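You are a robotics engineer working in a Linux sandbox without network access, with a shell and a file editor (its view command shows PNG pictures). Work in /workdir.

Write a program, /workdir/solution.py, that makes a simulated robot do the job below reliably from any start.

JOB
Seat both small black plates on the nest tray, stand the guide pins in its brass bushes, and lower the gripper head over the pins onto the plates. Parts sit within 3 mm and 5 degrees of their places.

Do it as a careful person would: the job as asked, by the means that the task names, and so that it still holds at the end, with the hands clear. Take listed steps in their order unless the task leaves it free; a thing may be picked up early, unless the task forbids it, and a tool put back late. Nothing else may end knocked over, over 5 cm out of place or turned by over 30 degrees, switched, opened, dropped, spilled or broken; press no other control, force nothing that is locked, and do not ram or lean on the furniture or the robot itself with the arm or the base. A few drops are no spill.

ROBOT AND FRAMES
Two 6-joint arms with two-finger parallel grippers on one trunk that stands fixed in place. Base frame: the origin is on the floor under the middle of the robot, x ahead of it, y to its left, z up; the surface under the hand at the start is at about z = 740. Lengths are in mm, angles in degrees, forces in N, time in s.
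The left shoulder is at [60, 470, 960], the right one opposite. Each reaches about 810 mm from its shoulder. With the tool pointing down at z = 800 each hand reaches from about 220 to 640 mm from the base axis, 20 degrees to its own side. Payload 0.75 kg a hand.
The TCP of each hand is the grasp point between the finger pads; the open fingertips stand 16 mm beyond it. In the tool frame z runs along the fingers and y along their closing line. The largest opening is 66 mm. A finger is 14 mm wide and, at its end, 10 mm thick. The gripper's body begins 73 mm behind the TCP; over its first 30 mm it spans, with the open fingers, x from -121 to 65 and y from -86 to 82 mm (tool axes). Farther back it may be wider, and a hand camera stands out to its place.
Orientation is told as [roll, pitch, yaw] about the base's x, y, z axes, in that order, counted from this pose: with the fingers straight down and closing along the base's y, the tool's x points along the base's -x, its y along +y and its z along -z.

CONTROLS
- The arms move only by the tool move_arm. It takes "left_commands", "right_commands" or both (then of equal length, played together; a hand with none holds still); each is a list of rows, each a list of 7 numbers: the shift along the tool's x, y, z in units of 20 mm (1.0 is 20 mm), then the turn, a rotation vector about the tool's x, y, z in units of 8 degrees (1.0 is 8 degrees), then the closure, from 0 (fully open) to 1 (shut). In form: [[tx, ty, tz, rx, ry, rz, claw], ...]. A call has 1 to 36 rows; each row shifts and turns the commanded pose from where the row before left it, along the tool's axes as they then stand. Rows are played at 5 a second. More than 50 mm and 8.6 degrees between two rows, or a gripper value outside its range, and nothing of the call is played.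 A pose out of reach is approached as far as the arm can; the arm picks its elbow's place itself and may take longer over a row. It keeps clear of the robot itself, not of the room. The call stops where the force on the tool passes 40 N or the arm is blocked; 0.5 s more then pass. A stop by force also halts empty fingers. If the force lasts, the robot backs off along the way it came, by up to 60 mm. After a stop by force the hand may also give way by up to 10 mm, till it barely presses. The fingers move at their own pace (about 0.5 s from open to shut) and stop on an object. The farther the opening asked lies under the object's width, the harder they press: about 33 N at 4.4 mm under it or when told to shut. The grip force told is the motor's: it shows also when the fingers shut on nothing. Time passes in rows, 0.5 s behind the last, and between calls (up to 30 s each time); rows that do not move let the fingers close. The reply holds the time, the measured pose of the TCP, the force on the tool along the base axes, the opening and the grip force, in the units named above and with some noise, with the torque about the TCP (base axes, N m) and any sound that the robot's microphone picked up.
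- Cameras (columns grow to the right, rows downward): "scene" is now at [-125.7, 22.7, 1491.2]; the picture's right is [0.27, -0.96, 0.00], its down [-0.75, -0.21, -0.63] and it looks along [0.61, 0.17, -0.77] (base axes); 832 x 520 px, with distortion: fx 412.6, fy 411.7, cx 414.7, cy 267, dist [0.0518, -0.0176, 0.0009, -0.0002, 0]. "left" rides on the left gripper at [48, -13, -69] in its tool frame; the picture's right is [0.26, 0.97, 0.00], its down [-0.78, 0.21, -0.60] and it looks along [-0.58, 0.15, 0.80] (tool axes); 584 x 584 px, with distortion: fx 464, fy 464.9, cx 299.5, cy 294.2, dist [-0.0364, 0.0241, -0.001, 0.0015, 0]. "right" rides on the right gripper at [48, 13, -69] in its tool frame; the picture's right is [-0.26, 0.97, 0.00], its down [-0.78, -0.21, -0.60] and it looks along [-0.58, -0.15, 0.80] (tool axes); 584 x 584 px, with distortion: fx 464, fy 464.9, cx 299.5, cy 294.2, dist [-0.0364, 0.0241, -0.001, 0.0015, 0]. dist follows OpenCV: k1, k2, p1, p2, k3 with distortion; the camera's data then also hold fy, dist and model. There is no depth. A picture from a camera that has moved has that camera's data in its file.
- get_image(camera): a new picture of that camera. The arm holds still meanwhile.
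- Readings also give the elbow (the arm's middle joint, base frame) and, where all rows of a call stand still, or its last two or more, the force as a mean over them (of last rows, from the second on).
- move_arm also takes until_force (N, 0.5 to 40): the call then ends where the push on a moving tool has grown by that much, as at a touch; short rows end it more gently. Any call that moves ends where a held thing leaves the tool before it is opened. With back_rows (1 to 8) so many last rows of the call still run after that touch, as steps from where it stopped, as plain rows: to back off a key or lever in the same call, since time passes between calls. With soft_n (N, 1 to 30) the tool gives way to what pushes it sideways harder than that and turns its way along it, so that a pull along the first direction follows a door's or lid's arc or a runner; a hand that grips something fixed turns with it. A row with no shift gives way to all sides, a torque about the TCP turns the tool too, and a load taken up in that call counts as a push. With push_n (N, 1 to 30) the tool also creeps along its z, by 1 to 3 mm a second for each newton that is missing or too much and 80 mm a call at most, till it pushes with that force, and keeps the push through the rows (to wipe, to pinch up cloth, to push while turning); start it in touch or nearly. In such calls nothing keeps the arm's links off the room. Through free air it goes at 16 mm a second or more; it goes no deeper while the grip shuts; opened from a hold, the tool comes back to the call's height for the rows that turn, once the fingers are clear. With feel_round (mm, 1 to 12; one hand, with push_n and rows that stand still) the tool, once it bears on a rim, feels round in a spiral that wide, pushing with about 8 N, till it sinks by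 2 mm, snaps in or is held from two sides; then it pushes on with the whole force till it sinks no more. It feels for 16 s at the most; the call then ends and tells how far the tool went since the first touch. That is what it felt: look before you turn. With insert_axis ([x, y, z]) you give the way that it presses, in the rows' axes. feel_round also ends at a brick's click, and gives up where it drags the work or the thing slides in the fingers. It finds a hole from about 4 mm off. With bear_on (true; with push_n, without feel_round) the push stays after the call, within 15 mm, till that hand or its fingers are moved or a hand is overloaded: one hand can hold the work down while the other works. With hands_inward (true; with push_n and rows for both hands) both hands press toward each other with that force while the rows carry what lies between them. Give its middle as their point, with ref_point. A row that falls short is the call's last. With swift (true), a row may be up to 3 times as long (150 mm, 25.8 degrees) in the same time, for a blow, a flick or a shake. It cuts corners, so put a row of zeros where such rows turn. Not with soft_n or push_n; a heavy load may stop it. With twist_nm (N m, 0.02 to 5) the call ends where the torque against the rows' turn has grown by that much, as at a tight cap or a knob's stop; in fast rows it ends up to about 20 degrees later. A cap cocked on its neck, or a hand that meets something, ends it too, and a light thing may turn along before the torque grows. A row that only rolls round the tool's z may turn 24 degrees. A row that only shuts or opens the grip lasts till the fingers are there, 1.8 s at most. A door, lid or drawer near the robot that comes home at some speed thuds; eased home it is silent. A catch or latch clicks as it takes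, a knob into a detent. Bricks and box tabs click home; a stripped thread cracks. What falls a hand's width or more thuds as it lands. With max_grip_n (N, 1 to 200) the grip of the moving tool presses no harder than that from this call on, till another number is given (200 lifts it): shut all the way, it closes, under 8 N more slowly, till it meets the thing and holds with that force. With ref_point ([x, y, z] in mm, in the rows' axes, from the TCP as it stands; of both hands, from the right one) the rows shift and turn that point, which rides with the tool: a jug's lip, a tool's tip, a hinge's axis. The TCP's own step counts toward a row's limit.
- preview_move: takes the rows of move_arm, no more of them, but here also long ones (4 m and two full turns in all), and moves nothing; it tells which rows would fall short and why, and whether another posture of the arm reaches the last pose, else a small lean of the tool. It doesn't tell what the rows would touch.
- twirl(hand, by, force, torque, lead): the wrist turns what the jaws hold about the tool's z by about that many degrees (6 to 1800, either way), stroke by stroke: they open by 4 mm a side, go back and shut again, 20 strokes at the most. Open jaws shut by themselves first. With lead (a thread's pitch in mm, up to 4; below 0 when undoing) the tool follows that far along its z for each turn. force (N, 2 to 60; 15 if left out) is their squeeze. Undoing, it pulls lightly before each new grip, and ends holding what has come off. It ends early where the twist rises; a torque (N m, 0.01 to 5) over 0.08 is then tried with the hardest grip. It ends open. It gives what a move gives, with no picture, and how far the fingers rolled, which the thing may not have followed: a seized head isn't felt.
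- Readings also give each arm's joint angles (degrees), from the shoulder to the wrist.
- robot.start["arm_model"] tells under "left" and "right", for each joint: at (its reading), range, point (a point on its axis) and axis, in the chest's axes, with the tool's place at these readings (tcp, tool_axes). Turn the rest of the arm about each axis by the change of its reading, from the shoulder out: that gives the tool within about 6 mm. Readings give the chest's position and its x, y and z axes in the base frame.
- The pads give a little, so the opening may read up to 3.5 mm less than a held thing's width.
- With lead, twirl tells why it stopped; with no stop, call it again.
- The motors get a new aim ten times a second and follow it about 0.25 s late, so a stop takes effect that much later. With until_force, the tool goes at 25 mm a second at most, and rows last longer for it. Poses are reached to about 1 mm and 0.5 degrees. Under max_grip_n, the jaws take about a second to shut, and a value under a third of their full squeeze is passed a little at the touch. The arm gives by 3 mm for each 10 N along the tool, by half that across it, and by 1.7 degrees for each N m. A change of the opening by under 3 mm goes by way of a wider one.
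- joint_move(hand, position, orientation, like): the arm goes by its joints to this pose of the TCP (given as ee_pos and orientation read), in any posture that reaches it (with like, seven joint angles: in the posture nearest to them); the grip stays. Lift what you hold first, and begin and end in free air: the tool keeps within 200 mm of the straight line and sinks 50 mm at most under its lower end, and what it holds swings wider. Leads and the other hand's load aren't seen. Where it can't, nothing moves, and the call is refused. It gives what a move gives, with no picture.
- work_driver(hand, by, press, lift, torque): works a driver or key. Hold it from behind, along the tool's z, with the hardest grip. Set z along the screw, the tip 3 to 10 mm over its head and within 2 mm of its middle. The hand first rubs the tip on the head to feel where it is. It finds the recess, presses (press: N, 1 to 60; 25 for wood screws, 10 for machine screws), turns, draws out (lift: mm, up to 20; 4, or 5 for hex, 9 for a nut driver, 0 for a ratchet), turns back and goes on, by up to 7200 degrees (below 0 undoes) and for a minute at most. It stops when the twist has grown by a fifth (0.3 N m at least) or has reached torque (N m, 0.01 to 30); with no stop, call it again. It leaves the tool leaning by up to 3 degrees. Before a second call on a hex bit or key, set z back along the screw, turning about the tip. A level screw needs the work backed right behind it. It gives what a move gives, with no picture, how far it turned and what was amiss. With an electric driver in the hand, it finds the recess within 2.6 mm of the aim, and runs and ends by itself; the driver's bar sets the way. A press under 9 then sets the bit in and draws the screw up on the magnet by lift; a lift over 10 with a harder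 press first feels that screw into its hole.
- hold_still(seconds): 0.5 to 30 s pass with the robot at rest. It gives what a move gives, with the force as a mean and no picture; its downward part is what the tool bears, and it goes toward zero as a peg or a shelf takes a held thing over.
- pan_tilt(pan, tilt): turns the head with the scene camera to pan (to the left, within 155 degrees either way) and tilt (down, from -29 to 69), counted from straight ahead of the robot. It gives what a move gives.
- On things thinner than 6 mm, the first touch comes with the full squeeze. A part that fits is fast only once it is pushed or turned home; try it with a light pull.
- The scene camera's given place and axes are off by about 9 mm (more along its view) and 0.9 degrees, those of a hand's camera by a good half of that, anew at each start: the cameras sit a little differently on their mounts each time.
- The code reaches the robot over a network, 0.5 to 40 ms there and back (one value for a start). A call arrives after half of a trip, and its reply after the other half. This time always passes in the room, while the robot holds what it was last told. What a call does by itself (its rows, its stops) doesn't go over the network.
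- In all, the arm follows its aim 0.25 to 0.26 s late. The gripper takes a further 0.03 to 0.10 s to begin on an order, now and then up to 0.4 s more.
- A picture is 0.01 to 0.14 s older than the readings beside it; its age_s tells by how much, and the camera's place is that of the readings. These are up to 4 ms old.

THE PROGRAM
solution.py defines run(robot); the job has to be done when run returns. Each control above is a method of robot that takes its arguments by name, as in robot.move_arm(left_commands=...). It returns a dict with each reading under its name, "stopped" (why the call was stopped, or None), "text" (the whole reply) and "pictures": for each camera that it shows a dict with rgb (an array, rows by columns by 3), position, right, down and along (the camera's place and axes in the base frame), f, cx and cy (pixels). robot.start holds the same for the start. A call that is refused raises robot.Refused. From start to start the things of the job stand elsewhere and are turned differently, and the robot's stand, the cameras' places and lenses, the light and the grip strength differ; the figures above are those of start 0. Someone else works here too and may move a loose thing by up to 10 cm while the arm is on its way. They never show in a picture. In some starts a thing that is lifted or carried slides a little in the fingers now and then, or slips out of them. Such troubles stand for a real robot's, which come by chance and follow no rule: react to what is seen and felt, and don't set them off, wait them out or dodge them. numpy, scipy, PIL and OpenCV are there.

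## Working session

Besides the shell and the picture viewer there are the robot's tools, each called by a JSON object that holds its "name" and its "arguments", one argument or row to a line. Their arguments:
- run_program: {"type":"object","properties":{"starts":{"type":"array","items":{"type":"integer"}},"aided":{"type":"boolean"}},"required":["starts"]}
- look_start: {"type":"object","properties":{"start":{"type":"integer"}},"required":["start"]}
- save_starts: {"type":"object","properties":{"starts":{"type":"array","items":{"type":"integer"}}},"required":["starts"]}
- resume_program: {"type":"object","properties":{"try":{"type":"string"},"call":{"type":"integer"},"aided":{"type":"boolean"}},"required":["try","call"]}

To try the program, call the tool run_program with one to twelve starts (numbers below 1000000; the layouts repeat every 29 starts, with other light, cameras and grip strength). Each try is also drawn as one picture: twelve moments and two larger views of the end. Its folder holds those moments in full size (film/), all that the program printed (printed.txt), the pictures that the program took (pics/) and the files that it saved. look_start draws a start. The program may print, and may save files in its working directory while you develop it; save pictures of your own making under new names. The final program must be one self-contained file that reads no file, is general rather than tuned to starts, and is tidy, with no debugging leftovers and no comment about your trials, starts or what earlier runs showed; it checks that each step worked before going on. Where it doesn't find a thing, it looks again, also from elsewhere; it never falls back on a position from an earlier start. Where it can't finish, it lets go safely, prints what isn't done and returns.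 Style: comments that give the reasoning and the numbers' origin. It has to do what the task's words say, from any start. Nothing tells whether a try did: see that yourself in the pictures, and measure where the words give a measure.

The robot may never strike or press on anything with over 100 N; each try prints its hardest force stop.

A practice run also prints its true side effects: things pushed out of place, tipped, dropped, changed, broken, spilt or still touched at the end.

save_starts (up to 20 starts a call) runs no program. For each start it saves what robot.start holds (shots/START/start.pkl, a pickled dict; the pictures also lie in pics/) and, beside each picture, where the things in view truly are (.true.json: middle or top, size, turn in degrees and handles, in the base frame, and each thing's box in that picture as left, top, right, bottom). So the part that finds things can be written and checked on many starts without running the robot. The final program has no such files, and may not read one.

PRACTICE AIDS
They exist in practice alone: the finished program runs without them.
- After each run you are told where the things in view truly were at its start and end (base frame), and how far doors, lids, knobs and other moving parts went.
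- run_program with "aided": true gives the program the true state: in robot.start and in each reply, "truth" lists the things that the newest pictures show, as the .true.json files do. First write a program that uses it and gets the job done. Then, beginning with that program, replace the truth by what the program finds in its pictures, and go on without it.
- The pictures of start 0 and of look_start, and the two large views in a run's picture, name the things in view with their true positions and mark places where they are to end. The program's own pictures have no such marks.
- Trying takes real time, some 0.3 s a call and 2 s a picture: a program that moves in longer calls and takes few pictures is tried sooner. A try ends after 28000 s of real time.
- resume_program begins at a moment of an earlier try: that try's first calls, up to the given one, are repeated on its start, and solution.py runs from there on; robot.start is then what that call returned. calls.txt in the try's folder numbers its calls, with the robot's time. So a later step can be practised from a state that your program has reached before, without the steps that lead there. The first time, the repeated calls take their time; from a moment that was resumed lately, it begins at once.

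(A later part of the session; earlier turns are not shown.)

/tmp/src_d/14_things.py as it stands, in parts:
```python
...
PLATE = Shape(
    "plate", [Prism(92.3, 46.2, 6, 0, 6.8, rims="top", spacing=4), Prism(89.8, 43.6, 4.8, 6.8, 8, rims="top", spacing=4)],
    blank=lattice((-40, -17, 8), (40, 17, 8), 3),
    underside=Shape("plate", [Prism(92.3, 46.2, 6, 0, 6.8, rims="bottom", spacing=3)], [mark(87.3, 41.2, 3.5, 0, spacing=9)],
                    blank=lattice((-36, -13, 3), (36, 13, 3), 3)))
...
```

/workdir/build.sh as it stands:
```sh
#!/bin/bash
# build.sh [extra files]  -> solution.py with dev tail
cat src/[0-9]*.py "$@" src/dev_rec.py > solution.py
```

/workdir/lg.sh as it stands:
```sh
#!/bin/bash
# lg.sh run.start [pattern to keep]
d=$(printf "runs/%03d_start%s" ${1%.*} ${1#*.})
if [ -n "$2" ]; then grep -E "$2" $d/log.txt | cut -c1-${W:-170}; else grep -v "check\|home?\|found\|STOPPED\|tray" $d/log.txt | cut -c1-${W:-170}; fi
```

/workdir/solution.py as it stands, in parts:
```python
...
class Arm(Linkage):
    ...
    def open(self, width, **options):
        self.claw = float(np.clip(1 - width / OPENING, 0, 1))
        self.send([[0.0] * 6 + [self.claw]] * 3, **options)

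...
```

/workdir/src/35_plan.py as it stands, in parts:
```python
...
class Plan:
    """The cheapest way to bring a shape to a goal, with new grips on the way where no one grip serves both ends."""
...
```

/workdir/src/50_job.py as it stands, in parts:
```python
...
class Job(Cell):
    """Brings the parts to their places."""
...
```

```bash
cd /workdir && cat src/50_job.py src/dev_rec.py
```

```text
# ---------------------------------------------------------------- picking up and putting down

# How far over its place a part is lined up: just clear of the boss, the bush or the pins' tops.
# The head is lined up once more before it lands, as it has 2 mm of play on the pins.
ENTRY = {PLATE: (7.0,), PIN: (26.0,), HEAD: (42.0, 6.0)}
# How much higher it arrives, since it may have slid down in the fingers on the way.
SPARE = {PLATE: 12.0, PIN: PIN_SLIDE - 3, HEAD: 22.0}
# How far it may be from its place when it is let go, and how far afterwards: sideways, in height and in tilt.
# A plate that isn't over its boss rides 1 mm high or more; a pin or the head that has entered slides on by itself.
ENTERED = {PLATE: (1.3, 0.7), PIN: (3.5, 8.0), HEAD: (1.5, 4.0)}
SEATED = {PLATE: (1.6, 1.2, 1.2), PIN: (2.8, 5.0, 3.5), HEAD: (2.6, 2.0, 1.3)}
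# How far round a part that has landed on a rim feels for its place.
FEEL = {PLATE: 4.0, PIN: 9.0, HEAD: 5.0}
MOST_STEPS = 60  # the job takes ten without troubles


def sits(thing, goal):
    """Whether a part is in the place goal, whichever way round."""
    sideways, height, tilt = SEATED[thing.shape]
    off = thing.middle - carry(goal, thing.shape.middle)
    axis, upright = (2, abs(thing.pose[2, 2])) if thing.shape is PIN else (0, thing.pose[2, 2])
    return (np.linalg.norm(off[:2]) < sideways and abs(off[2]) < height and upright > np.cos(np.radians(tilt))
            and abs(thing.pose[:3, axis] @ goal[:3, axis]) > np.cos(np.radians(4)))


def squared(T):
    """A thing's pose in the tool frame, turned about the TCP till it lies flat against the pads."""
    across = max([*T[:3, :3].T, *-T[:3, :3].T], key=lambda axis: axis[1])
    return turn(unit(np.cross(across, (0, 1, 0))) * angle(across, np.array([0, 1, 0]))) @ T


class Job(Cell):
    """Brings the parts to their places."""

    def __init__(self, robot):
        super().__init__(robot)
        self.busy, self.plan, self.stuck = self.arms["left"], None, 0
        self.tried, self.shunned = [], []  # tool poses of all picks so far, and of those that led to trouble

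    def goals(self, shape):
        return [self.tray.pose @ place for place in PLACES[shape]]

    def placed(self, thing):
        return any(sits(thing, goal) for goal in self.goals(thing.shape))

    def vacant(self, shape):
        return [goal for goal in self.goals(shape) if not any(sits(thing, goal) for thing in self.of(shape))]

    def in_the_way(self, thing, T):
        """A part that would lie on the thing, or in it, at the pose T; else None."""
        points = carry(T, thing.shape.cloud)
        for other in [other for shape in PLACES for other in self.of(shape) if other is not thing]:
            if not self.placed(other):
                top = Relief([other]).under(points, 0)
                if (top > np.maximum(points[:, 2].max() + 3, TABLE + 1)).any() or (
                        T is not thing.pose and (top > np.maximum(points[:, 2] + 3, TABLE + 1)).any()):
                    return other
            elif other.shape is HEAD and np.linalg.norm(points.mean(0) - self.tray.middle) < 110:
                return other
        return None

    def choose(self, shape):
        """The next thing to take for this step of the job, and the stance for it. Sets the plan."""
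        loose, goals = [thing for thing in self.of(shape) if not self.placed(thing)], self.vacant(shape)
        if not loose:
            raise GiveUp("a %s can't be found" % shape.name)
        snap(self)  # DEV
        plans = {(thing, i): Plan(shape, goal, self.arms.values(), self.others(thing), self.origin)
                 for thing in loose for i, goal in enumerate(goals)}
        blocked = {(thing, i): self.in_the_way(thing, thing.pose) or self.in_the_way(thing, goals[i]) for thing, i in plans}
        costs = {move: min(plan.pick(move[0].pose, regrip=False)[0], 3 * REGRIP) for move, plan in plans.items()}

        def urgency(move):
            """Pair things and places for the least cost in all. The harder goes first, while the tray is free to regrip on."""
            rest = sum(cost for other, cost in costs.items() if other[0] is not move[0] and other[1] != move[1])
            return round(costs[move] + rest, 3), -costs[move]

        for thing, i in sorted([move for move in plans if not blocked[move]], key=urgency):
            self.plan = plans[thing, i]
            cost, pick = self.plan.pick(thing.pose, self.shunned)
            note('PLAN', shape.name, i, cost, pick and (pick.arm.side, round(pick.grip.width), round(angle((pick.pose @ pick.grip.pose)[:3, 2], -UP)), pick.opening))  # DEV
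            if pick:
                return thing, pick
        for thing in filter(None, blocked.values()):
            self.plan = Plan(thing.shape, self.goals(thing.shape)[0], self.arms.values(), self.others(thing), self.origin)
            self.plan.direct = False
            pick = self.plan.pick(thing.pose, self.shunned)[1]
            note('CLEAR', thing.shape.name, bool(pick))  # DEV
            if pick:
                return thing, pick
        self.stuck += 1
        for thing in loose if shape is not HEAD and self.stuck % 3 else ():
            press = plans[thing, 0].slide(thing)
            note('SLIDE', press and (press.arm.side, press.slide))  # DEV
            if press:
                return thing, press
        for thing in loose:  # it may have been seen wrongly, so seek it anew
            self.things.remove(thing)
            self.look_round(self.nearest_arm(thing.middle), thing.middle)
        raise (GiveUp if self.stuck > 5 else Mishap)("no hand can bring the %s to its place" % shape.name)

    def in_block(self, pin, view):
        """A pin that stands in the block, placed by the block's edges, as it mirrors what is round it; else None."""
        for block, hole in itertools.product(self.of(BLOCK), HOLES):
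            if pin.shape is PIN and np.linalg.norm(carry(block.pose @ hole, PIN.middle) - pin.middle) < 10:
                seen = refine(block, [view], (12, 6, 3, 2), (2, 2, 1, 0.3, 0.3, 1), self.others(block))
                upright = pose(aimed(pin.pose, pin.pose[2, 2] * UP)[:3, :3]) @ shift(-PIN.middle)
                if seen.score > FAIR_SCORE[BLOCK]:
                    return Thing(PIN, shift(carry(seen.pose @ hole, PIN.middle)) @ upright, seen.score)
        return None

    def sight(self, arm, thing, T):
        """The thing as the hand sees it near the pose T. That also makes up for the arm's error in this posture."""
        view = self.picture(arm)
        seen = self.in_block(Thing(thing.shape, T), view) or either_way_up(
            Thing(thing.shape, T), [view], (16, 8, 4, 2), (3, 3, 1.5, 1.5, 1.5, 3), self.others(thing))
        keep('hover', view, [seen]); note('hover', thing.shape.name, seen.score, seen.support, 'moved', seen.middle - carry(T, thing.shape.middle), truth(thing.shape.name, seen.middle))  # DEV
        if seen.score < LEAST_SCORE[thing.shape]:
            self.things.remove(thing)
            self.doubted.append(thing)
            raise Mishap("the %s is no longer where it was" % thing.shape.name)
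        return seen

    def pick(self, thing, stance):
        """Take a thing up, unless it turns out to lie otherwise than the stance was made for."""
        arm, grip, shape = stance.arm, stance.grip, thing.shape
        self.busy = arm
        self.tried.append(stance.pose @ grip.pose)
        arm.open(stance.opening)
        self.travel(arm, stance.pose @ grip.pose @ shift(0, 0, -grip.approach))
        seen = self.sight(arm, thing, stance.pose)
        tool = seen.pose @ grip.pose
        if gap(tool, stance.pose @ grip.pose)[0] > 6:
            thing.pose = grounded(seen).pose
            return
        near = tool @ shift(0, 0, -grip.overlap)
        arm.line(near)
        arm.settle(near, tolerance=1.2, tries=4)
        if arm.sink(tool) and (arm.tool[2, 3] > tool[2, 3] + 1 or np.linalg.norm(arm.miss(arm.q, tool, (0, 0, 0))) > 1.5):
            arm.correct(tool, (0, 0, 0), until_force=TOUCH)
        note('down', arm.miss(arm.q, tool, (0, 0, 0)) / MISS_WEIGHTS, arm.force)  # DEV
        if stance.slide is not None:
            return self.slide(arm, thing, stance.slide)
        try:
            if not astray(seen, self.others(thing)):  # whose gleam the fingers shade
                seen = self.sight(arm, thing, seen.pose)  # someone may have moved it meanwhile
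            off = arm.tool[:3, 3] - (seen.pose @ grip.pose)[:3, 3]
            if np.linalg.norm(off) < 7 and off[2] < 3.5:
                arm.open(0)
            note('shut', arm.width, off, arm.force)  # DEV
            if not (5 if grip.rough else grip.width - 4) < arm.width < grip.width + 2.5:
                raise Mishap("the fingers didn't get hold of the %s" % shape.name)
        except Mishap:
            arm.open(stance.opening)
            arm.withdraw(grip.approach)
            raise
        self.things.remove(thing)
        arm.load, arm.holding = Thing(shape, inverse(arm.tool) @ seen.pose), arm.width
        arm.load.pose[1, 3] -= (arm.load.pose @ grip.pose)[1, 3]  # the pads have brought it to their middle
        note('moment', '%.3f' % arm.moment(arm.q, arm.load))  # DEV
        height = arm.tool[2, 3]
        if arm.moment(arm.q, arm.load) > SURE_MOMENT + 0.03 and self.haul(arm):
            if grip.rough or arm.moment(arm.q, arm.load) > SURE_MOMENT:
                return self.release(arm, Stance(arm, grip, levelled(Thing(shape, arm.tool @ arm.load.pose)), stance.opening, 0))
            height = arm.tool[2, 3]
        arm.lift(max(height + (1.5 if shape is PIN else 1) * LIFT, arm.tool[2, 3]))

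    def slide(self, arm, thing, way):
        """With the fingertips on a thing, draw it along and see where it has got to. At 3 N they slip, at 6 N they hold."""
        begin = arm.tool  # DEV
        arm.line(shift(way) @ arm.tool, step=5, push_n=7)
        note('slid', arm.tool[:3, 3] - begin[:3, 3], arm.force)  # DEV
        arm.lift(arm.tool[2, 3] + LIFT)
        arm.open(OPENING)
        self.things.remove(thing)
        self.look_round(arm, thing.middle + way)

    def haul(self, arm):
        """Draw a load that is too far out for the shoulder in along the bench. Returns whether there was a way.

        If the load is hemmed in, the elbow lifts it out first.
        """
        for height in arm.tool[2, 3] + np.array([0, LIFT, 1.6 * LIFT]):
            arm.lift(height)
            self.check_load(arm)
            way = Ways(arm, self.relief()).haul()
            if way:
                aside, path = way
                begin, end = path[0], path[-1]  # DEV
                note('HAUL', aside[0] - arm.q[0], begin[:3, 3] - arm.tool[:3, 3], numbers(end @ inverse(begin))[5], end[:3, 3] - begin[:3, 3], '%.3f' % arm.moment(arm.solve(end, slack=8), arm.load))  # DEV
                if not (arm.swing(aside, step=20) and arm.line(path[0], step=5) and arm.play([arm.solve(T, slack=4) for T in path])):
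                    raise Mishap("the %s caught on something" % arm.load.shape.name)
                note('hauled', arm.miss(arm.q, end, (0, 0, 0)) / MISS_WEIGHTS, arm.force)  # DEV
                self.check_load(arm)
                return True
        return False

    def check_load(self, arm):
        """Measure how the load lies in the fingers, as it may have slid. Returns the view."""
        view = self.picture(arm)
        if arm.lost():
            raise Mishap("the %s slipped out of the fingers" % arm.load.shape.name)
        own = view.at(arm.mount)
        own.uncover()
        hand, shape = [Thing(fingers(arm.width)[0], np.eye(4))], arm.load.shape

        # A pin's edges are too faint to overrule the pose that it was gripped in, or to show a slide along its axis.
        def fitted(T):
            spread = (1, 0.5, 1, 0.5, 1.5, 0.5) if shape is PIN else (4, 0.8, 4, 1.5, 5, 1.5)
            return refine(Thing(shape, T), [own], (24, 12, 6, 3), spread, hand)

        seen = fitted(arm.load.pose)
        first = seen.score  # DEV
        if shape is not PIN and seen.score < max(arm.load.score - 0.06, FAIR_SCORE[shape] + 0.1):
            down = unit(arm.tool[2, :3] * (-1, 0, -1))
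            guesses = [shift(slide * down) @ shift(0, 0, 8) @ turn(0, tilt, 0) @ shift(0, 0, -8) @ T
                       for T in (arm.load.pose, squared(arm.load.pose)) for tilt in (0, 10, -10, 22, -22, 36, -36)
                       for slide in ((0, 6) if shape is PLATE else (0, 8, 16, 26, 38))]
            best = max(map(fitted, guesses), key=lambda thing: thing.score)
            seen = best if best.score > seen.score + 0.04 else seen
        keep('held', own, [seen]); note('held', first, seen.score, seen.support, 'w', arm.width, numbers(seen.pose @ inverse(arm.load.pose)), carry(arm.tool, seen.middle), truth(seen.shape.name, carry(arm.tool, seen.middle)))  # DEV
        arm.load = seen
        return view

    def deliver(self, arm):
        """Carry the load to its goal or to a spot for a new grip, as it now lies in the fingers."""
        self.check_load(arm)
        shape = arm.load.shape
        rough = shape is not PIN and (arm.load.score < FAIR_SCORE[shape] or gap(arm.load.pose, squared(arm.load.pose))[1] > 5)
        stance = self.plan.put((arm, Grip(shape, inverse(arm.load.pose), arm.width + 2, rough=rough)), drops=(0, 4))
        if stance is None:
            self.set_down(arm)
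            raise Mishap("the %s couldn't be brought to its place as it was held" % shape.name)
        note('PUT', stance.final, stance.cost, stance.opening, carry(stance.pose, shape.middle) - self.tray.pose[:3, 3])  # DEV
        heights = ENTRY[shape] if stance.final else (8.0,)
        above = shift((heights[0] + SPARE[shape]) * UP) @ stance.pose @ stance.grip.pose
        self.travel(arm, above)
        for _ in range(3):
            view = self.check_load(arm)
            if max(gap(arm.load.pose @ stance.grip.pose, np.eye(4))) > 5:
                return
            goal = self.tray_error(view, [Thing(shape, arm.tool @ arm.load.pose)]) @ stance.pose
            if shape is PIN and stance.final:
                self.gauge(arm, goal)
            if self.lower(arm, goal, heights, stance.final):
                return self.release(arm, stance)
            arm.lift(above[2, 3])
        self.plan.direct = False
        raise Mishap("the %s doesn't go in" % shape.name)

    def tray_error(self, view, also=()):
        """What turns a true pose near the tray into the one at which this view has it."""
        tray = refine(self.tray, [view], (12, 6, 3, 2), (1.5, 1.5, 1.5, 0.3, 0.3, 0.3), self.things + list(also))
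        keep('tray', view, [tray, *also]); note('tray', tray.score, tray.support, numbers(inverse(self.tray.pose) @ tray.pose))  # DEV
        return tray.pose @ inverse(self.tray.pose) if tray.score > 0.45 and tray.support > 15 else np.eye(4)

    def gauge(self, arm, goal):
        """Find out how far a pin has slid, by setting its foot on the tray's base beside the bush."""
        tool = goal @ inverse(arm.load.pose)
        inward = 5 * unit((self.tray.middle - goal[:3, 3]) * (1, 1, 0))  # to the middle of the free part
        aside = min((shift(inward + x * self.tray.pose[:3, 0]) @ tool for x in (-35, 35)),
                    key=lambda T: np.linalg.norm(T[:3, 3] - SHOULDER[arm.side]))
        arm.line(shift((arm.tool[2, 3] - tool[2, 3]) * UP) @ aside, step=10)
        arm.feel(1)
        slide, held = arm.tool[2, 3] - tool[2, 3], arm.load.pose
        arm.load.pose = shift(-slide * arm.tool[2, :3]) @ held
        note('gauge', slide, arm.miss(arm.q, aside, (0, 0, 0)) / MISS_WEIGHTS, arm.force)  # DEV
        if slide > 12:  # held near its top, it would swing aside on the bush's rim
            self.regrip(arm, shift((carry(arm.tool, arm.load.middle) - carry(goal, PIN.middle)) * (1, 1, 0)) @ goal, held)
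        arm.lift(arm.tool[2, 3] + ENTRY[PIN][0] + 6)

    def regrip(self, arm, T, held):
        """Let a pin stand on its foot near the pose T, which sets it upright, and take it again as it was held."""
        arm.open(28)
        view = self.picture(arm)
        seen = refine(Thing(PIN, T), [view], (24, 12, 6, 3), (3, 3, 0.5, 0.3, 0.3, 0.3), self.others(None))
        keep('stood', view, [seen]); note('stood', seen.score, seen.support, seen.middle - carry(T, PIN.middle), seen.middle, truth('pin', seen.middle))  # DEV
        T = seen.pose if seen.score > FAIR_SCORE[PIN] else T
        tool = T @ inverse(held)
        arm.settle(shift((arm.tool[2, 3] - tool[2, 3]) * UP) @ tool, tolerance=1.2, tries=4)
        arm.sink(tool)
        arm.open(0)
        if arm.lost():
            raise Mishap("the pin fell over")
        arm.load.pose = inverse(arm.tool) @ T
        arm.load.pose[1, 3] -= arm.load.middle[1]

    def lower(self, arm, goal, heights, final):
        """Let the load down onto a pose, lining it up at these heights. Returns whether it has got there."""
        shape = arm.load.shape
        sideways, height = ENTERED[shape] if final else (np.inf, 8.0)
        arm.line(shift(heights[0] * UP) @ goal @ inverse(arm.load.pose), step=10)
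        for begin, end in [*zip(heights, heights[1:])] + [(heights[-1], -3.0)] * 3:
            if begin < heights[0]:  # the pins may have turned the head in the fingers, and it would wedge
                self.check_load(arm)
            tool = goal @ inverse(arm.load.pose)
            ends = carry(arm.load.pose, [(0, 0, 0), (0, 0, PIN_LENGTH if shape is PIN else 0)])
            foot = min(ends, key=lambda end: carry(tool, end)[2])
            arm.settle(shift(begin * UP) @ tool, foot)
            note('near', arm.miss(arm.q, tool, foot) / MISS_WEIGHTS, arm.force)  # DEV
            if not (final and shape is PIN):  # a firm touch would lever a pin over in the fingers
                arm.sink(shift(end * UP) @ tool, foot)
            off = carry(arm.tool, foot) - carry(tool, foot)
            aside, enough = np.linalg.norm(off[:2]), end + 6 if end > 0 else height
            note('down', arm.miss(arm.q, tool, foot) / MISS_WEIGHTS, arm.force)  # DEV
            if final and off[2] > enough and aside < sideways and not arm.lost():  # in line, yet on a rim
                arm.feel(FEEL[shape])
                off = carry(arm.tool, foot) - carry(tool, foot)
                aside = np.linalg.norm(off[:2]) - FEEL[shape] / 2
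                note('FELT', arm.miss(arm.q, tool, foot) / MISS_WEIGHTS, arm.force)  # DEV
            if arm.lost() or off[2] > enough and (aside < sideways or end > 0):
                return False
            if end < 0 and aside < sideways:
                return True
        return False

    def release(self, arm, stance):
        """Let go, back away, and see where the thing has come to rest."""
        shape = arm.load.shape
        arm.open(stance.opening)
        arm.load = None
        self.things.append(Thing(shape, stance.pose))
        arm.withdraw(stance.grip.approach)
        view = self.picture(arm)
        thing, view = self.things[-1], view.at(inverse(self.tray_error(view)) @ view.camera)
        seen = refit(thing, [view], (16, 8, 4, 2), (2, 2, 3, 1.5, 1.5, 3), self.others(thing))
        keep('after', view, [seen]); note('after', seen.score, seen.support, seen.middle - thing.middle, 'tilt', angle(seen.pose[:3, 2], stance.pose[:3, 2]), sits(seen, stance.pose), truth(shape.name, seen.middle))  # DEV
        if not (stance.final and sits(seen, stance.pose)):
            thing.pose = grounded(seen).pose
        if seen.score < FAIR_SCORE[shape]:
            self.things.remove(thing)
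            raise Mishap("the %s isn't where it was put" % shape.name)
        if stance.final and not sits(seen, stance.pose):
            raise Mishap("the %s doesn't sit in its place" % shape.name)
        if not self.plan.direct:  # something was amiss on the tray
            self.look_round(arm, self.tray.middle)

    def set_down(self, arm):
        """Put the load down just as it is held: on the nearest free part of the bench, or else where it is."""
        relief = self.relief()
        low = shift(0, 0, TABLE - carry(arm.tool, arm.cloud)[:, 2].min()) @ arm.tool
        spots = [shift(*(spot - low[:3, 3])[:2]) @ low for spot in self.origin + lattice((-30, -260, 0), (260, 160, 0), 20)]
        for T in sorted(spots, key=lambda T: gap(T, low)[0]):
            if relief.clearance(carry(T, arm.cloud), 20) > -0.5 and all(arm.solve(shift(z * UP) @ T) is not None for z in (0, 30)):
                with contextlib.suppress(Mishap):
                    self.travel(arm, shift(30 * UP) @ T)
                break
        path = [arm.q]  # the shoulder alone can lower the hand from any posture
        while relief.clearance(carry(arm.forward(path[-1]), arm.cloud), 0) > -3 and len(path) < 100:
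            path.append(path[-1] + (0, 0.4, 0, 0, -0.4, 0))
        arm.play(path, until_force=TOUCH)
        arm.open(min(arm.width + 16, OPENING))
        arm.load = None
        arm.withdraw(60)

    def recover(self, again):
        """Get clear after a mishap and look at what it has done. If it has happened again, begin with a new grip."""
        arm = self.busy
        arm.rest()
        if arm.lost():
            arm.load = None
        if arm.load and again:
            self.set_down(arm)
        if arm.load:
            arm.lift(arm.tool[2, 3] + 20)
        else:
            spot = arm.tool[:3, 3]
            arm.lift(spot[2] + 20)
            arm.open(OPENING)
            self.look_round(arm, spot)

    def undone(self):
        return [shape for shape in PLACES if self.vacant(shape)]

    def work(self):
        """Do the steps in their order, each time the first that isn't done, till a last look finds all in place."""
        trouble, troubles = None, collections.Counter()
        for _ in range(MOST_STEPS):
            try:
                if trouble:
                    self.recover(troubles[trouble] % 2 == 0)
                    trouble = None
                if self.busy.load:
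                    self.deliver(self.busy)
                elif self.undone():
                    self.pick(*self.choose(self.undone()[0]))
                else:
                    self.busy.open(OPENING)
                    self.look_round(self.busy, self.tray.middle)
                    if not self.undone():
                        return
            except (Mishap, self.robot.Refused) as mishap:
                print("Trouble: %s." % mishap)
                note('MISHAP', str(mishap))  # DEV
                trouble = str(mishap)
                troubles[trouble] += 1
                self.shunned += self.tried[-1:]
                if troubles[trouble] > 6:
                    break
        raise GiveUp("too much has gone wrong")

    def clear_away(self):
        """Set down what is still held, and take the hands out of the way."""
        if self.busy.load:
            self.set_down(self.busy)
        for arm in self.arms.values():
            self.travel(arm, PARKED[arm.side])


def run(robot):
    job = Job(robot)
    try:
        for arm in job.arms.values():
            arm.swing(arm.solve(PARKED[arm.side]))
        job.find_tray()
        job.search(job.calibrate())
        job.work()
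        print("The plates are seated, the pins stand in the bushes, and the head rests on the plates.")
    except (GiveUp, Mishap, robot.Refused) as reason:
        undone = job.undone() if job.tray else PLACES
        print("Stopped because %s. Not in place: %s." % (reason, ", ".join(shape.name for shape in undone)))
    try:
        if job.tray:
            job.clear_away()
    except (Mishap, robot.Refused) as reason:
        print("The hands aren't parked: %s." % reason)


# ---- DEV ONLY
import pickle as _pickle, time as _time, traceback as _tb
np.set_printoptions(suppress=True,precision=1,linewidth=170)
_R=[None]; _EV=[]; _CELL=[]
_init=Cell.__init__
def _i(s,*a): _init(s,*a); _CELL.append(s)
Cell.__init__=_i
def note(*a):
    with open('log.txt','a') as f: print('[%d]'%(len(_R[0].log)-1 if _R[0] else 0),*[('%.2f'%x if isinstance(x,(float,np.floating)) else x) for x in a],file=f)
def keep(tag,view,things):
    "remember a view with the things fitted in it"
    _EV.append((tag,len(_R[0].log)-1,view.rgb,view.focal,view.centre,view.clear,view.camera,[(t.shape.name,t.pose) for t in things]))
_SN=[]
def snap(c): _SN.append((len(_R[0].log)-1,c.tray.pose,[(t.shape.name,t.pose) for t in c.things]))
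def truth(name,near):
    for n,k,r in _R[0].log[::-1]:
        if 'truth' in r and (n=='get_image'):
            c=[t for t in r['truth'] if name in t['name'] and t['name']!='pin block' and 'centre' in t]
            if not c: return None
            t=min(c,key=lambda t:np.linalg.norm(np.array(t['centre'])-near)); return t['centre'],t['yaw'],t['tilt']
class Rec:
    def __init__(s,robot): s.r=robot; s.start=robot.start; s.Refused=robot.Refused; s.log=[('start',{},robot.start)]
    def __getattr__(s,n):
        def f(**k):
            r=getattr(s.r,n)(**k); s.log.append((n,k,r))
            if r.get('stopped'): note('STOPPED',r['stopped'][11:75])
            return r
        return f
_run=run
def run(robot):
    r=_R[0]=Rec(robot)
    try: _run(r)
    except Exception: note('CRASH',_tb.format_exc()); print('CRASH',_tb.format_exc()[-150:])
    if _CELL and _CELL[0].tray: _pickle.dump((_CELL[0].tray.pose,{s:a.errors for s,a in _CELL[0].arms.items()}),open('cal.pkl','wb'))
    for name,data in (('rec',r.log),('ev',_EV)):
        b=_pickle.dumps(data)
        for i in range(0,len(b),30000000): open('%s.part%02d'%(name,i//30000000),'wb').write(b[i:i+30000000])
    _pickle.dump(_SN,open('snap.pkl','wb'))
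    print('calls',len(r.log),'pics',sum(l[0]=='get_image' for l in r.log),'cpu',round(_time.process_time()))
```

```bash
cd /workdir && cat > exp_wired.py <<'EOF'


_pick=Plan.pick
_state={'n':0}
def _p(self,T,shunned=(),regrip=True):
    if self.shape is PLATE and not _state['n']: return np.inf,None
    return _pick(self,T,shunned,regrip)
Plan.pick=_p
_slide=Job.slide
def _s(self,*a): _state['n']+=1; return _slide(self,*a)
Job.slide=_s
EOF
./build.sh exp_wired.py && python -c "import solution"
```

```text
(no output)
```

{"name": "run_program", "arguments": {
  "starts": [31,36],
  "aided": true
}}

```text
start 31: the program ran to its end; ended at 947 s after 378 calls; force stops 0; side effects: none; picture: runs/048_start31/film.png
truly, at the start (base frame, mm): small black plate middle [528.0, 161.0, 760.0], turned -101.0 degrees; guide pin middle [356.0, 92.0, 792.0], turned -86.0 degrees; small black plate middle [518.0, -18.0, 744.0], turned -61.0 degrees; guide pin middle [406.0, 95.0, 792.0], turned -86.0 degrees; gripper head middle [592.0, 287.0, 789.0], turned -17.0 degrees; pin block middle [381.0, 94.0, 752.0], turned -86.0 degrees; case middle [514.0, -121.0, 748.0], turned -51.0 degrees; nest tray middle [365.0, 240.0, 757.0], turned -90.0 degrees; ribbed rest middle [521.0, 121.0, 748.0], turned -101.0 degrees; brown mailer left inner wall middle [403.0, -239.0, 741.0], turned to -0.0 degrees (shut 90.0, open 0.0); case middle [610.0, -50.0, 748.0], turned -55.0 degrees; parking stand middle [542.0, 297.0, 761.0], turned -99.0 degrees; brown mailer left wall top middle [403.0, -270.0, 741.0], turned to -0.0 degrees (shut 90.0, open 0.0); blue plug middle [374.0, 452.0, 746.0], turned -90.0 degrees; red plug middle [442.0, 452.0, 746.0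], turned -90.0 degrees; yellow plug middle [306.0, 452.0, 746.0], turned -90.0 degrees
truly, at the end (base frame, mm): small black plate middle [365.0, 272.0, 772.0], turned 90.0 degrees; guide pin middle [365.0, 324.0, 801.0], turned -91.0 degrees; small black plate middle [365.0, 208.0, 772.0], turned 90.0 degrees; guide pin middle [365.0, 156.0, 801.0], turned -91.0 degrees; gripper head middle [365.0, 241.0, 821.0], turned 90.0 degrees; yellow plug middle [340.0, 542.0, 746.0], turned -90.0 degrees; brown mailer right front ear middle [330.0, -514.0, 741.0], turned to -0.0 degrees (shut 90.0, open 0.0); yellow plug middle [306.0, 452.0, 746.0], turned -90.0 degrees; blue plug middle [374.0, 452.0, 746.0], turned -90.0 degrees; blue plug middle [408.0, 542.0, 746.0], turned -90.0 degrees; brown mailer right outer wall middle [403.0, -527.0, 741.0], turned to -0.0 degrees (shut 90.0, open 0.0); brown mailer right wall top middle [403.0, -560.0, 741.0], turned to -0.0 degrees (shut 90.0, open 0.0); brown mailer front wall middle [329.0, -415.0, 741.0], turned to 0.0 degrees (shut 90.0, open 0.0); brown mailer right inner wall middle [403.0, -591.0, 741.0], turned to -0.0 degrees (shut 90.0, open 0.0); red plug middle [442.0, 452.0, 746.0], turned -90.0 degrees; brown mailer middle [403.0, -415.0, 741.0], turned -90.0 degrees
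truly, parts that move: brown mailer left inner wall turns from 90 (shut) to 0 (open) degrees: -0 at the start, -0 to -0 on the way, -0 at the end; brown mailer left wall top turns from 90 (shut) to 0 (open) degrees: -0 at the start, -0 to -0 on the way, -0 at the end; brown mailer right front ear turns from 90 (shut) to 0 (open) degrees: -0 at the start, -0 to -0 on the way, -0 at the end; brown mailer right outer wall turns from 90 (shut) to 0 (open) degrees: -0 at the start, -0 to -0 on the way, -0 at the end; brown mailer right wall top turns from 90 (shut) to 0 (open) degrees: -0 at the start, -0 to -0 on the way, -0 at the end; brown mailer right inner wall turns from 90 (shut) to 0 (open) degrees: -0 at the start, -0 to -0 on the way, -0 at the end; brown mailer front wall turns from 90 (shut) to 0 (open) degrees: 0 at the start, 0 to 0 on the way, 0 at the end; brown mailer right back ear turns from 90 (shut) to 0 (open) degrees: 0 at the start, 0 to 0 on the way, 0 at the end
Trouble: the plate doesn't sit in its place.
The plates are seated, the pins stand in the bushes, and the head rests on the plates.
calls 379 pics 76 cpu 349

start 36: the program ran to its end; ended at 679 s after 305 calls; force stops 0; side effects: none; picture: runs/048_start36/film.png
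truly, at the start (base frame, mm): small black plate middle [536.0, -134.0, 753.0], turned -110.0 degrees; guide pin middle [315.0, -122.0, 792.0], turned -85.0 degrees; small black plate middle [379.0, -229.0, 752.0], turned -166.0 degrees; guide pin middle [364.0, -118.0, 792.0], turned -85.0 degrees; gripper head middle [465.0, 115.0, 785.0], turned -81.0 degrees; nest tray middle [315.0, 40.0, 757.0], turned -90.0 degrees; case middle [283.0, -266.0, 748.0], turned -116.0 degrees; case middle [388.0, -325.0, 748.0], turned -121.0 degrees; pin block middle [339.0, -120.0, 752.0], turned -85.0 degrees; blue plug middle [324.0, 252.0, 746.0], turned -90.0 degrees; red plug middle [392.0, 252.0, 746.0], turned -90.0 degrees; yellow plug middle [256.0, 252.0, 746.0], turned -90.0 degrees; parking stand middle [555.0, 45.0, 761.0], turned -90.0 degrees; ribbed rest middle [467.0, -89.0, 748.0], turned -91.0 degrees; brown mailer left inner wall middle [353.0, -439.0, 741.0], turned to -0.0 degrees (shut 90.0, open 0.0); blue plug middle [358.0, 342.0, 746.0], turned -90.0 degrees
truly, at the end (base frame, mm): small black plate middle [315.0, 72.0, 772.0], turned -90.0 degrees; guide pin middle [315.0, 124.0, 801.0], turned -2.0 degrees; small black plate middle [315.0, 8.0, 772.0], turned -90.0 degrees; guide pin middle [315.0, -44.0, 801.0], turned -80.0 degrees; gripper head middle [315.0, 41.0, 821.0], turned 90.0 degrees; brown mailer left outer wall middle [353.0, -502.0, 741.0], turned to -0.0 degrees (shut 90.0, open 0.0); brown mailer left front ear middle [280.0, -515.0, 741.0], turned to -0.0 degrees (shut 90.0, open 0.0); brown mailer left wall top middle [353.0, -470.0, 741.0], turned to -0.0 degrees (shut 90.0, open 0.0); brown mailer left inner wall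 middle [353.0, -439.0, 741.0], turned to -0.0 degrees (shut 90.0, open 0.0); brown mailer middle [353.0, -615.0, 741.0], turned -90.0 degrees; brown mailer left back ear middle [426.0, -515.0, 741.0], turned to 0.0 degrees (shut 90.0, open 0.0); brown mailer front wall middle [279.0, -615.0, 741.0], turned to 0.0 degrees (shut 90.0, open 0.0); brown mailer back wall middle [428.0, -615.0, 741.0], turned to -0.0 degrees (shut 90.0, open 0.0); blue plug middle [358.0, 342.0, 746.0], turned -90.0 degrees; brown mailer left lid wing middle [500.0, -522.0, 741.0], turned to 0.0 degrees (shut 90.0, open 0.0); yellow plug middle [290.0, 342.0, 746.0], turned -90.0 degrees
truly, parts that move: brown mailer left inner wall turns from 90 (shut) to 0 (open) degrees: -0 at the start, -0 to -0 on the way, -0 at the end; brown mailer left wall top turns from 90 (shut) to 0 (open) degrees: -0 at the start, -0 to -0 on the way, -0 at the end; brown mailer left outer wall turns from 90 (shut) to 0 (open) degrees: -0 at the start, -0 to -0 on the way, -0 at the end; brown mailer left front ear turns from 90 (shut) to 0 (open) degrees: -0 at the start, -0 to -0 on the way, -0 at the end; brown mailer left back ear turns from 90 (shut) to 0 (open) degrees: 0 at the start, 0 to 0 on the way, 0 at the end; brown mailer front wall turns from 90 (shut) to 0 (open) degrees: 0 at the start, 0 to 0 on the way, 0 at the end; brown mailer back wall turns from 90 (shut) to 0 (open) degrees: -0 at the start, -0 to -0 on the way, -0 at the end; brown mailer left lid wing turns from 90 (shut) to 0 (open) degrees: 0 at the start, 0 to 0 on the way, 0 at the end
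The plates are seated, the pins stand in the bushes, and the head rests on the plates.
calls 306 pics 59 cpu 243
```

```bash
cd /workdir; for s in 31 36; do W=190 ./lg.sh 48.$s | head -12; echo; done; W=190 ./lg.sh 48.31 | grep -n -B12 -A12 MISHAP
```

```text
[72] PLAN plate 0 inf None
[72] PLAN plate 1 inf None
[72] PLAN plate 0 inf None
[72] PLAN plate 1 inf None
[72] SLIDE ('left', array([ -4.9, -24.5,   0. ]))
[78] hover plate 0.87 56 moved [-0.7 -0.5  0.7] ([528.0, 161.0, 760.0], -101.0, 0)
[81]   sink [ 0.6  0.3 -0.5  0.2 -0.  -0.2] [-7.5  4.2  3.1]
[81] down [ 0.6  0.3 -0.5  0.2 -0.  -0.2] [-7.5  4.2  3.1]
[82] slid [  0.2 -24.5   0.6] [-5.3  4.8  8.2]
[95] PLAN plate 1 8.67 ('right', 46, 24, 62)
[101] hover plate 0.83 125 moved [-0.2  0.5 -1.8] ([518.0, -18.0, 744.0], -61.0, 0)
[104]   sink [ 0.1  2.7  2.7  0.1 -0.2  0.1] [-5.8 -5.6  1.8]

[71] PLAN plate 0 inf None
[71] PLAN plate 1 inf None
[71] PLAN plate 0 inf None
[71] PLAN plate 1 inf None
[71] SLIDE ('right', array([ 10.4, -22.7,   0. ]))
[76] hover plate 0.95 100 moved [ 0.7  0.3 -0.1] ([536.0, -134.0, 753.0], -110.0, 11)
[80]   sink [-1.8 -1.2  0.4  0.2  0.1  0.1] [-1.  -0.3  6.5]
[81] down [-0.2 -0.   0.4  0.2 -0.   0.1] [-7.1 -5.3  5.9]
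[82] slid [ 12.7 -23.7  -5.4] [ 1.2 -0.4 -0.2]
[95] PLAN plate 0 1.37 ('right', 46, 9, 62)
[100] hover plate 0.96 146 moved [-0.3 -0.1 -0.7] ([547.0, -144.0, 746.0], -109.0, 2)
[105]   sink [ 1.6  0.8  5.2  0.1 -0.   0.5] [-3.1 -2.6  2.8]

44-[170] moment 0.912
45-[174] held 0.84 0.84 111 w 45.30 [ 0.1  0.3  0.4 -0.2  0.  -0.1] [339.7  10.1 790.4] ([335.0, 14.0, 790.0], -59.0, 0)
46-[174] PUT True 1.50 55.30 [ -0.2 -32.   32. ]
47-[179] held 0.89 0.89 110 w 45.30 [ 0.4 -0.1  3.3 -0.4  0.1 -0. ] [370.9 205.6 787.7] ([365.0, 208.0, 788.0], 90.0, 0)
48-[180] near [-0.2 -0.3  7.2 -0.1 -0.1  0.2] [ 1.2 -0.7  0.9]
49-[181]   sink [ 0.5 -0.   4.1 -0.2 -0.2 -0.1] [-1.2  0.8  9.4]
50-[182]   sink [ 1.3 -0.7  1.7 -0.1 -0.1 -0.1] [-0.4  0.1  0.8]
51-[182] down [ 1.3 -0.7 -1.3 -0.1 -0.1 -0.1] [-0.4  0.1  0.8]
52-[184] near [-0.2  0.3  7.2  0.   0.2  0.3] [ 2.5 -2.  -3.2]
53-[185]   sink [-0.7 -0.5  3.1 -0.1 -0.1 -0.1] [ 0.7 -0.1  2.8]
54-[185] down [-0.7 -0.5  0.1 -0.1 -0.1 -0.1] [ 0.7 -0.1  2.8]
55-[189] after 0.93 108 [-1.1  0.3  1.7] tilt 1.33 False ([363.0, 208.0, 774.0], 90.0, 2)
56:[189] MISHAP the plate doesn't sit in its place
57-[202] PLAN plate 0 3.00 ('left', 46, 1, 54)
58-[207] hover plate 0.91 112 moved [-0.  -0.2 -0.3] ([363.0, 208.0, 774.0], 90.0, 2)
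59-[212]   sink [ 0.5 -0.8 -0.6 -0.2 -0.2 -0. ] [0.5 0.2 2.6]
60-[212] down [ 0.5 -0.8 -0.6 -0.2 -0.2 -0. ] [0.5 0.2 2.6]
61-[214] hover plate 0.88 111 moved [-0.8 -0.3 -0.3] ([363.0, 208.0, 774.0], 90.0, 2)
62-[215] shut 45.70 [ 0.8 -0.1 -1.3] [ 0.8 -0.9  4.7]
63-[215] moment 0.679
64-[218] held 0.88 0.88 111 w 45.70 [-0.4  0.2 -0.2 -0.1 -0.1 -0.1] [370.8 203.5 818.4] ([365.0, 207.0, 819.0], 90.0, 2)
65-[218] PUT True 3.50 53.70 [ -0.2 -32.   32. ]
66-[222] held 0.89 0.89 111 w 45.70 [-0.  -0.   0.  -0.1  0.1 -0. ] [370.5 205.6 790.1] ([365.0, 209.0, 791.0], 90.0, 0)
67-[223] near [-0.2 -0.6  7.4 -0.2  0.1 -0. ] [-0.5 -0.9  1.2]
68-[224]   sink [ 0.9 -0.5  2.2 -0.1 -0.1 -0. ] [-0.1  0.4  8.2]
```

```bash
cd /workdir && cp -r src /tmp/src_e && cat > final.sh <<'EOF'
#!/bin/bash
# final.sh -> solution.py without any dev lines
cat src/[0-9]*.py | grep -v '# DEV$' > solution.py
EOF
chmod +x final.sh && ./final.sh && ls src/[0-9]*.py | tr '\n' ' ' && wc solution.py && (python -m pyflakes solution.py 2>&1 | head; true) && awk 'length>124{print FILENAME":"NR": "length}' solution.py | wc -l && awk 'length>124{print NR": "$0}' solution.py | cut -c1-175
python - <<'EOF'
import ast,collections,re
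src=open('/workdir/solution.py').read()
t=ast.parse(src)
names=collections.Counter(re.findall(r'[A-Za-z_]\w*',re.sub(r'#.*','',src)))
for n in ast.walk(t):
    if isinstance(n,(ast.FunctionDef,ast.ClassDef)) and names[n.name]<2: print('unused',n.name)
    if isinstance(n,ast.FunctionDef):
        st={x.id for x in ast.walk(n) if isinstance(x,ast.Name) and isinstance(x.ctx,ast.Store)}|{a.arg for a in n.args.args}
        ld={x.id for x in ast.walk(n) if isinstance(x,ast.Name) and isinstance(x.ctx,ast.Load)}
        u=st-ld-{'_','self'}
        if u: print('unused local',n.name,u)
st={x.id for x in ast.walk(t) if isinstance(x,ast.Name) and isinstance(x.ctx,ast.Store)}
ld={x.id for x in ast.walk(t) if isinstance(x,ast.Name) and isinstance(x.ctx,ast.Load)}
print('never loaded',st-ld)
sa={x.attr for x in ast.walk(t) if isinstance(x,ast.Attribute) and isinstance(x.ctx,ast.Store)}
la={x.attr for x in ast.walk(t) if isinstance(x,ast.Attribute) and isinstance(x.ctx,ast.Load)}
print('attrs never loaded',sa-la)
import builtins
df={n.name for n in ast.walk(t) if isinstance(n,(ast.FunctionDef,ast.ClassDef))}|{a.arg for n in ast.walk(t) if isinstance(n,ast.arguments) for a in n.args+([n.vararg] if n.vararg else [])+([n.kwarg] if n.kwarg else [])}|{a.asname or a.name for n in ast.walk(t) if isinstance(n,(ast.Import,ast.ImportFrom)) for a in n.names}|{n.name for n in ast.walk(t) if isinstance(n,ast.ExceptHandler)}
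print('undefined',ld-st-df-set(dir(builtins)))
EOF
```

```text
src/10_geom.py src/12_shapes.py src/14_things.py src/16_vision.py src/17_gleam.py src/17z_find.py src/18_hand.py src/19_linkage.py src/20_arm.py src/30_room.py src/35_plan.py src/40_cell.py src/50_job.py   2124  15300 114515 solution.py
python3.13: No module named pyflakes
25
261:     underside=Shape("plate", [Prism(92.3, 46.2, 6, 0, 6.8, rims="bottom", spacing=3)], [mark(87.3, 41.2, 3.5, 0, spacing=9)],
284: REST = Shape("rest", [Prism(150, 75, 0, 0, 4, rims="top")] + [Prism(150, 7.6, 0, 4, 16, y=y, rims="top") for y in (-28, 28)])
315:         """Where there is print, an edge or colour. What a plate mirrors is blurred and grey, and stays under half of this."""
643:     HEAD: [resting(HEAD, z, *tilt) for z in (24, 32, 40, 50, 58) for tilt in ((90, 0), (70, 0), (110, 0), (90, 10), (90, -10))]
662:     return thing.shape is PIN and all(np.linalg.norm(carry(home, PIN.middle) - thing.middle) > 10 for home in homes(PIN, others))
1045:         for corners in [carry(thing.pose, solid.corners) for thing in things for solid in thing.shape.solids] + list(bodies):
1138:         """What it costs to leave the load on the bench at this tool pose, the points that touch things, and how many are near."""
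1146:         return max(self.arm.moment(q, self.arm.load), EASY_MOMENT - 0.03) + 0.06 * bool(touching) + 0.02 * bool(near), touching, len(near)
1235:     for lean, along, height in itertools.product((0, 12, 24, 34, 43, -12, -24, -33, -40), range(-32, 33, 16), (0.5, -4, 2.5)):
1236:         yield Grip(PLATE, tips_down_to(along, height, lean), 46, (lean / 25) ** 2 + (along / 20) ** 2 + max(height + 1, 0) ** 2 / 8)
1240:     for lean, along, skew, roll in itertools.product((0, 24, 34, 43, -33), (-28, 0, 28), (-20, 0, 20), (-30, -20, -10, 10, 20, 30)):
1242:         yield Grip(PLATE, T, askew(46, skew), 8 + (lean / 25) ** 2 + (along / 20) ** 2 + (skew / 8) ** 2 + (roll / 10) ** 2, True)
1250:         yield Grip(PIN, shift(0, 0, 52) @ turn(0, -90 * np.sign(lean), 0) @ tips_down_to(0, -5, lean - 90 * np.sign(lean)), 12,
1370:                      + min((hold[1].cost + pick.cost + onward.get(hold, np.inf) for hold, pick in table.items()), default=np.inf)
1398:         """The cost of the whole way from the pose T, and the stance to pick the thing up in, if it can be unlike the shunned.
1441:         for (_, way), press in itertools.product(sorted(self.slides(thing, bearings), key=lambda option: option[0]), presses):
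1442:             if all(stance(press.arm, press.grip, shift(part * way) @ thing.pose, self.relief) for part in np.linspace(0, 1, 8)):
1521:             if q is not None and abs(q[3]) < 60 and q[2] > 32 and relief.clearance(arm_points(arm, q, cloud), 24, HEADROOM) > 25:
1651:         if seen.score > FAIR_SCORE[TRAY] and seen.support > 150 and math.hypot(x, y, 1.5 * yaw) > 1.3:  # beyond the arms' errors
1684:                 found = self.find_at_home(shape, views) or find(guesses(shape, rests), views, self.others(None), self.doubted,
1795:             """Pair things and places for the least cost in all. The harder goes first, while the tray is free to regrip on."""
1878:                 return self.release(arm, Stance(arm, grip, levelled(Thing(shape, arm.tool @ arm.load.pose)), stance.opening, 0))
1901:                 if not (arm.swing(aside, step=20) and arm.line(path[0], step=5) and arm.play([arm.solve(T, slack=4) for T in path])):
1936:         rough = shape is not PIN and (arm.load.score < FAIR_SCORE[shape] or gap(arm.load.pose, squared(arm.load.pose))[1] > 5)
2043:             if relief.clearance(carry(T, arm.cloud), 20) > -0.5 and all(arm.solve(shift(z * UP) @ T) is not None for z in (0, 30)):
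unused run
unused local uprights {'eye'}
never loaded {'LOW', 'ERRORS', 'HIGH', 'CELL', '_', 'DIRECTIONS'}
attrs never loaded set()
undefined set()
```

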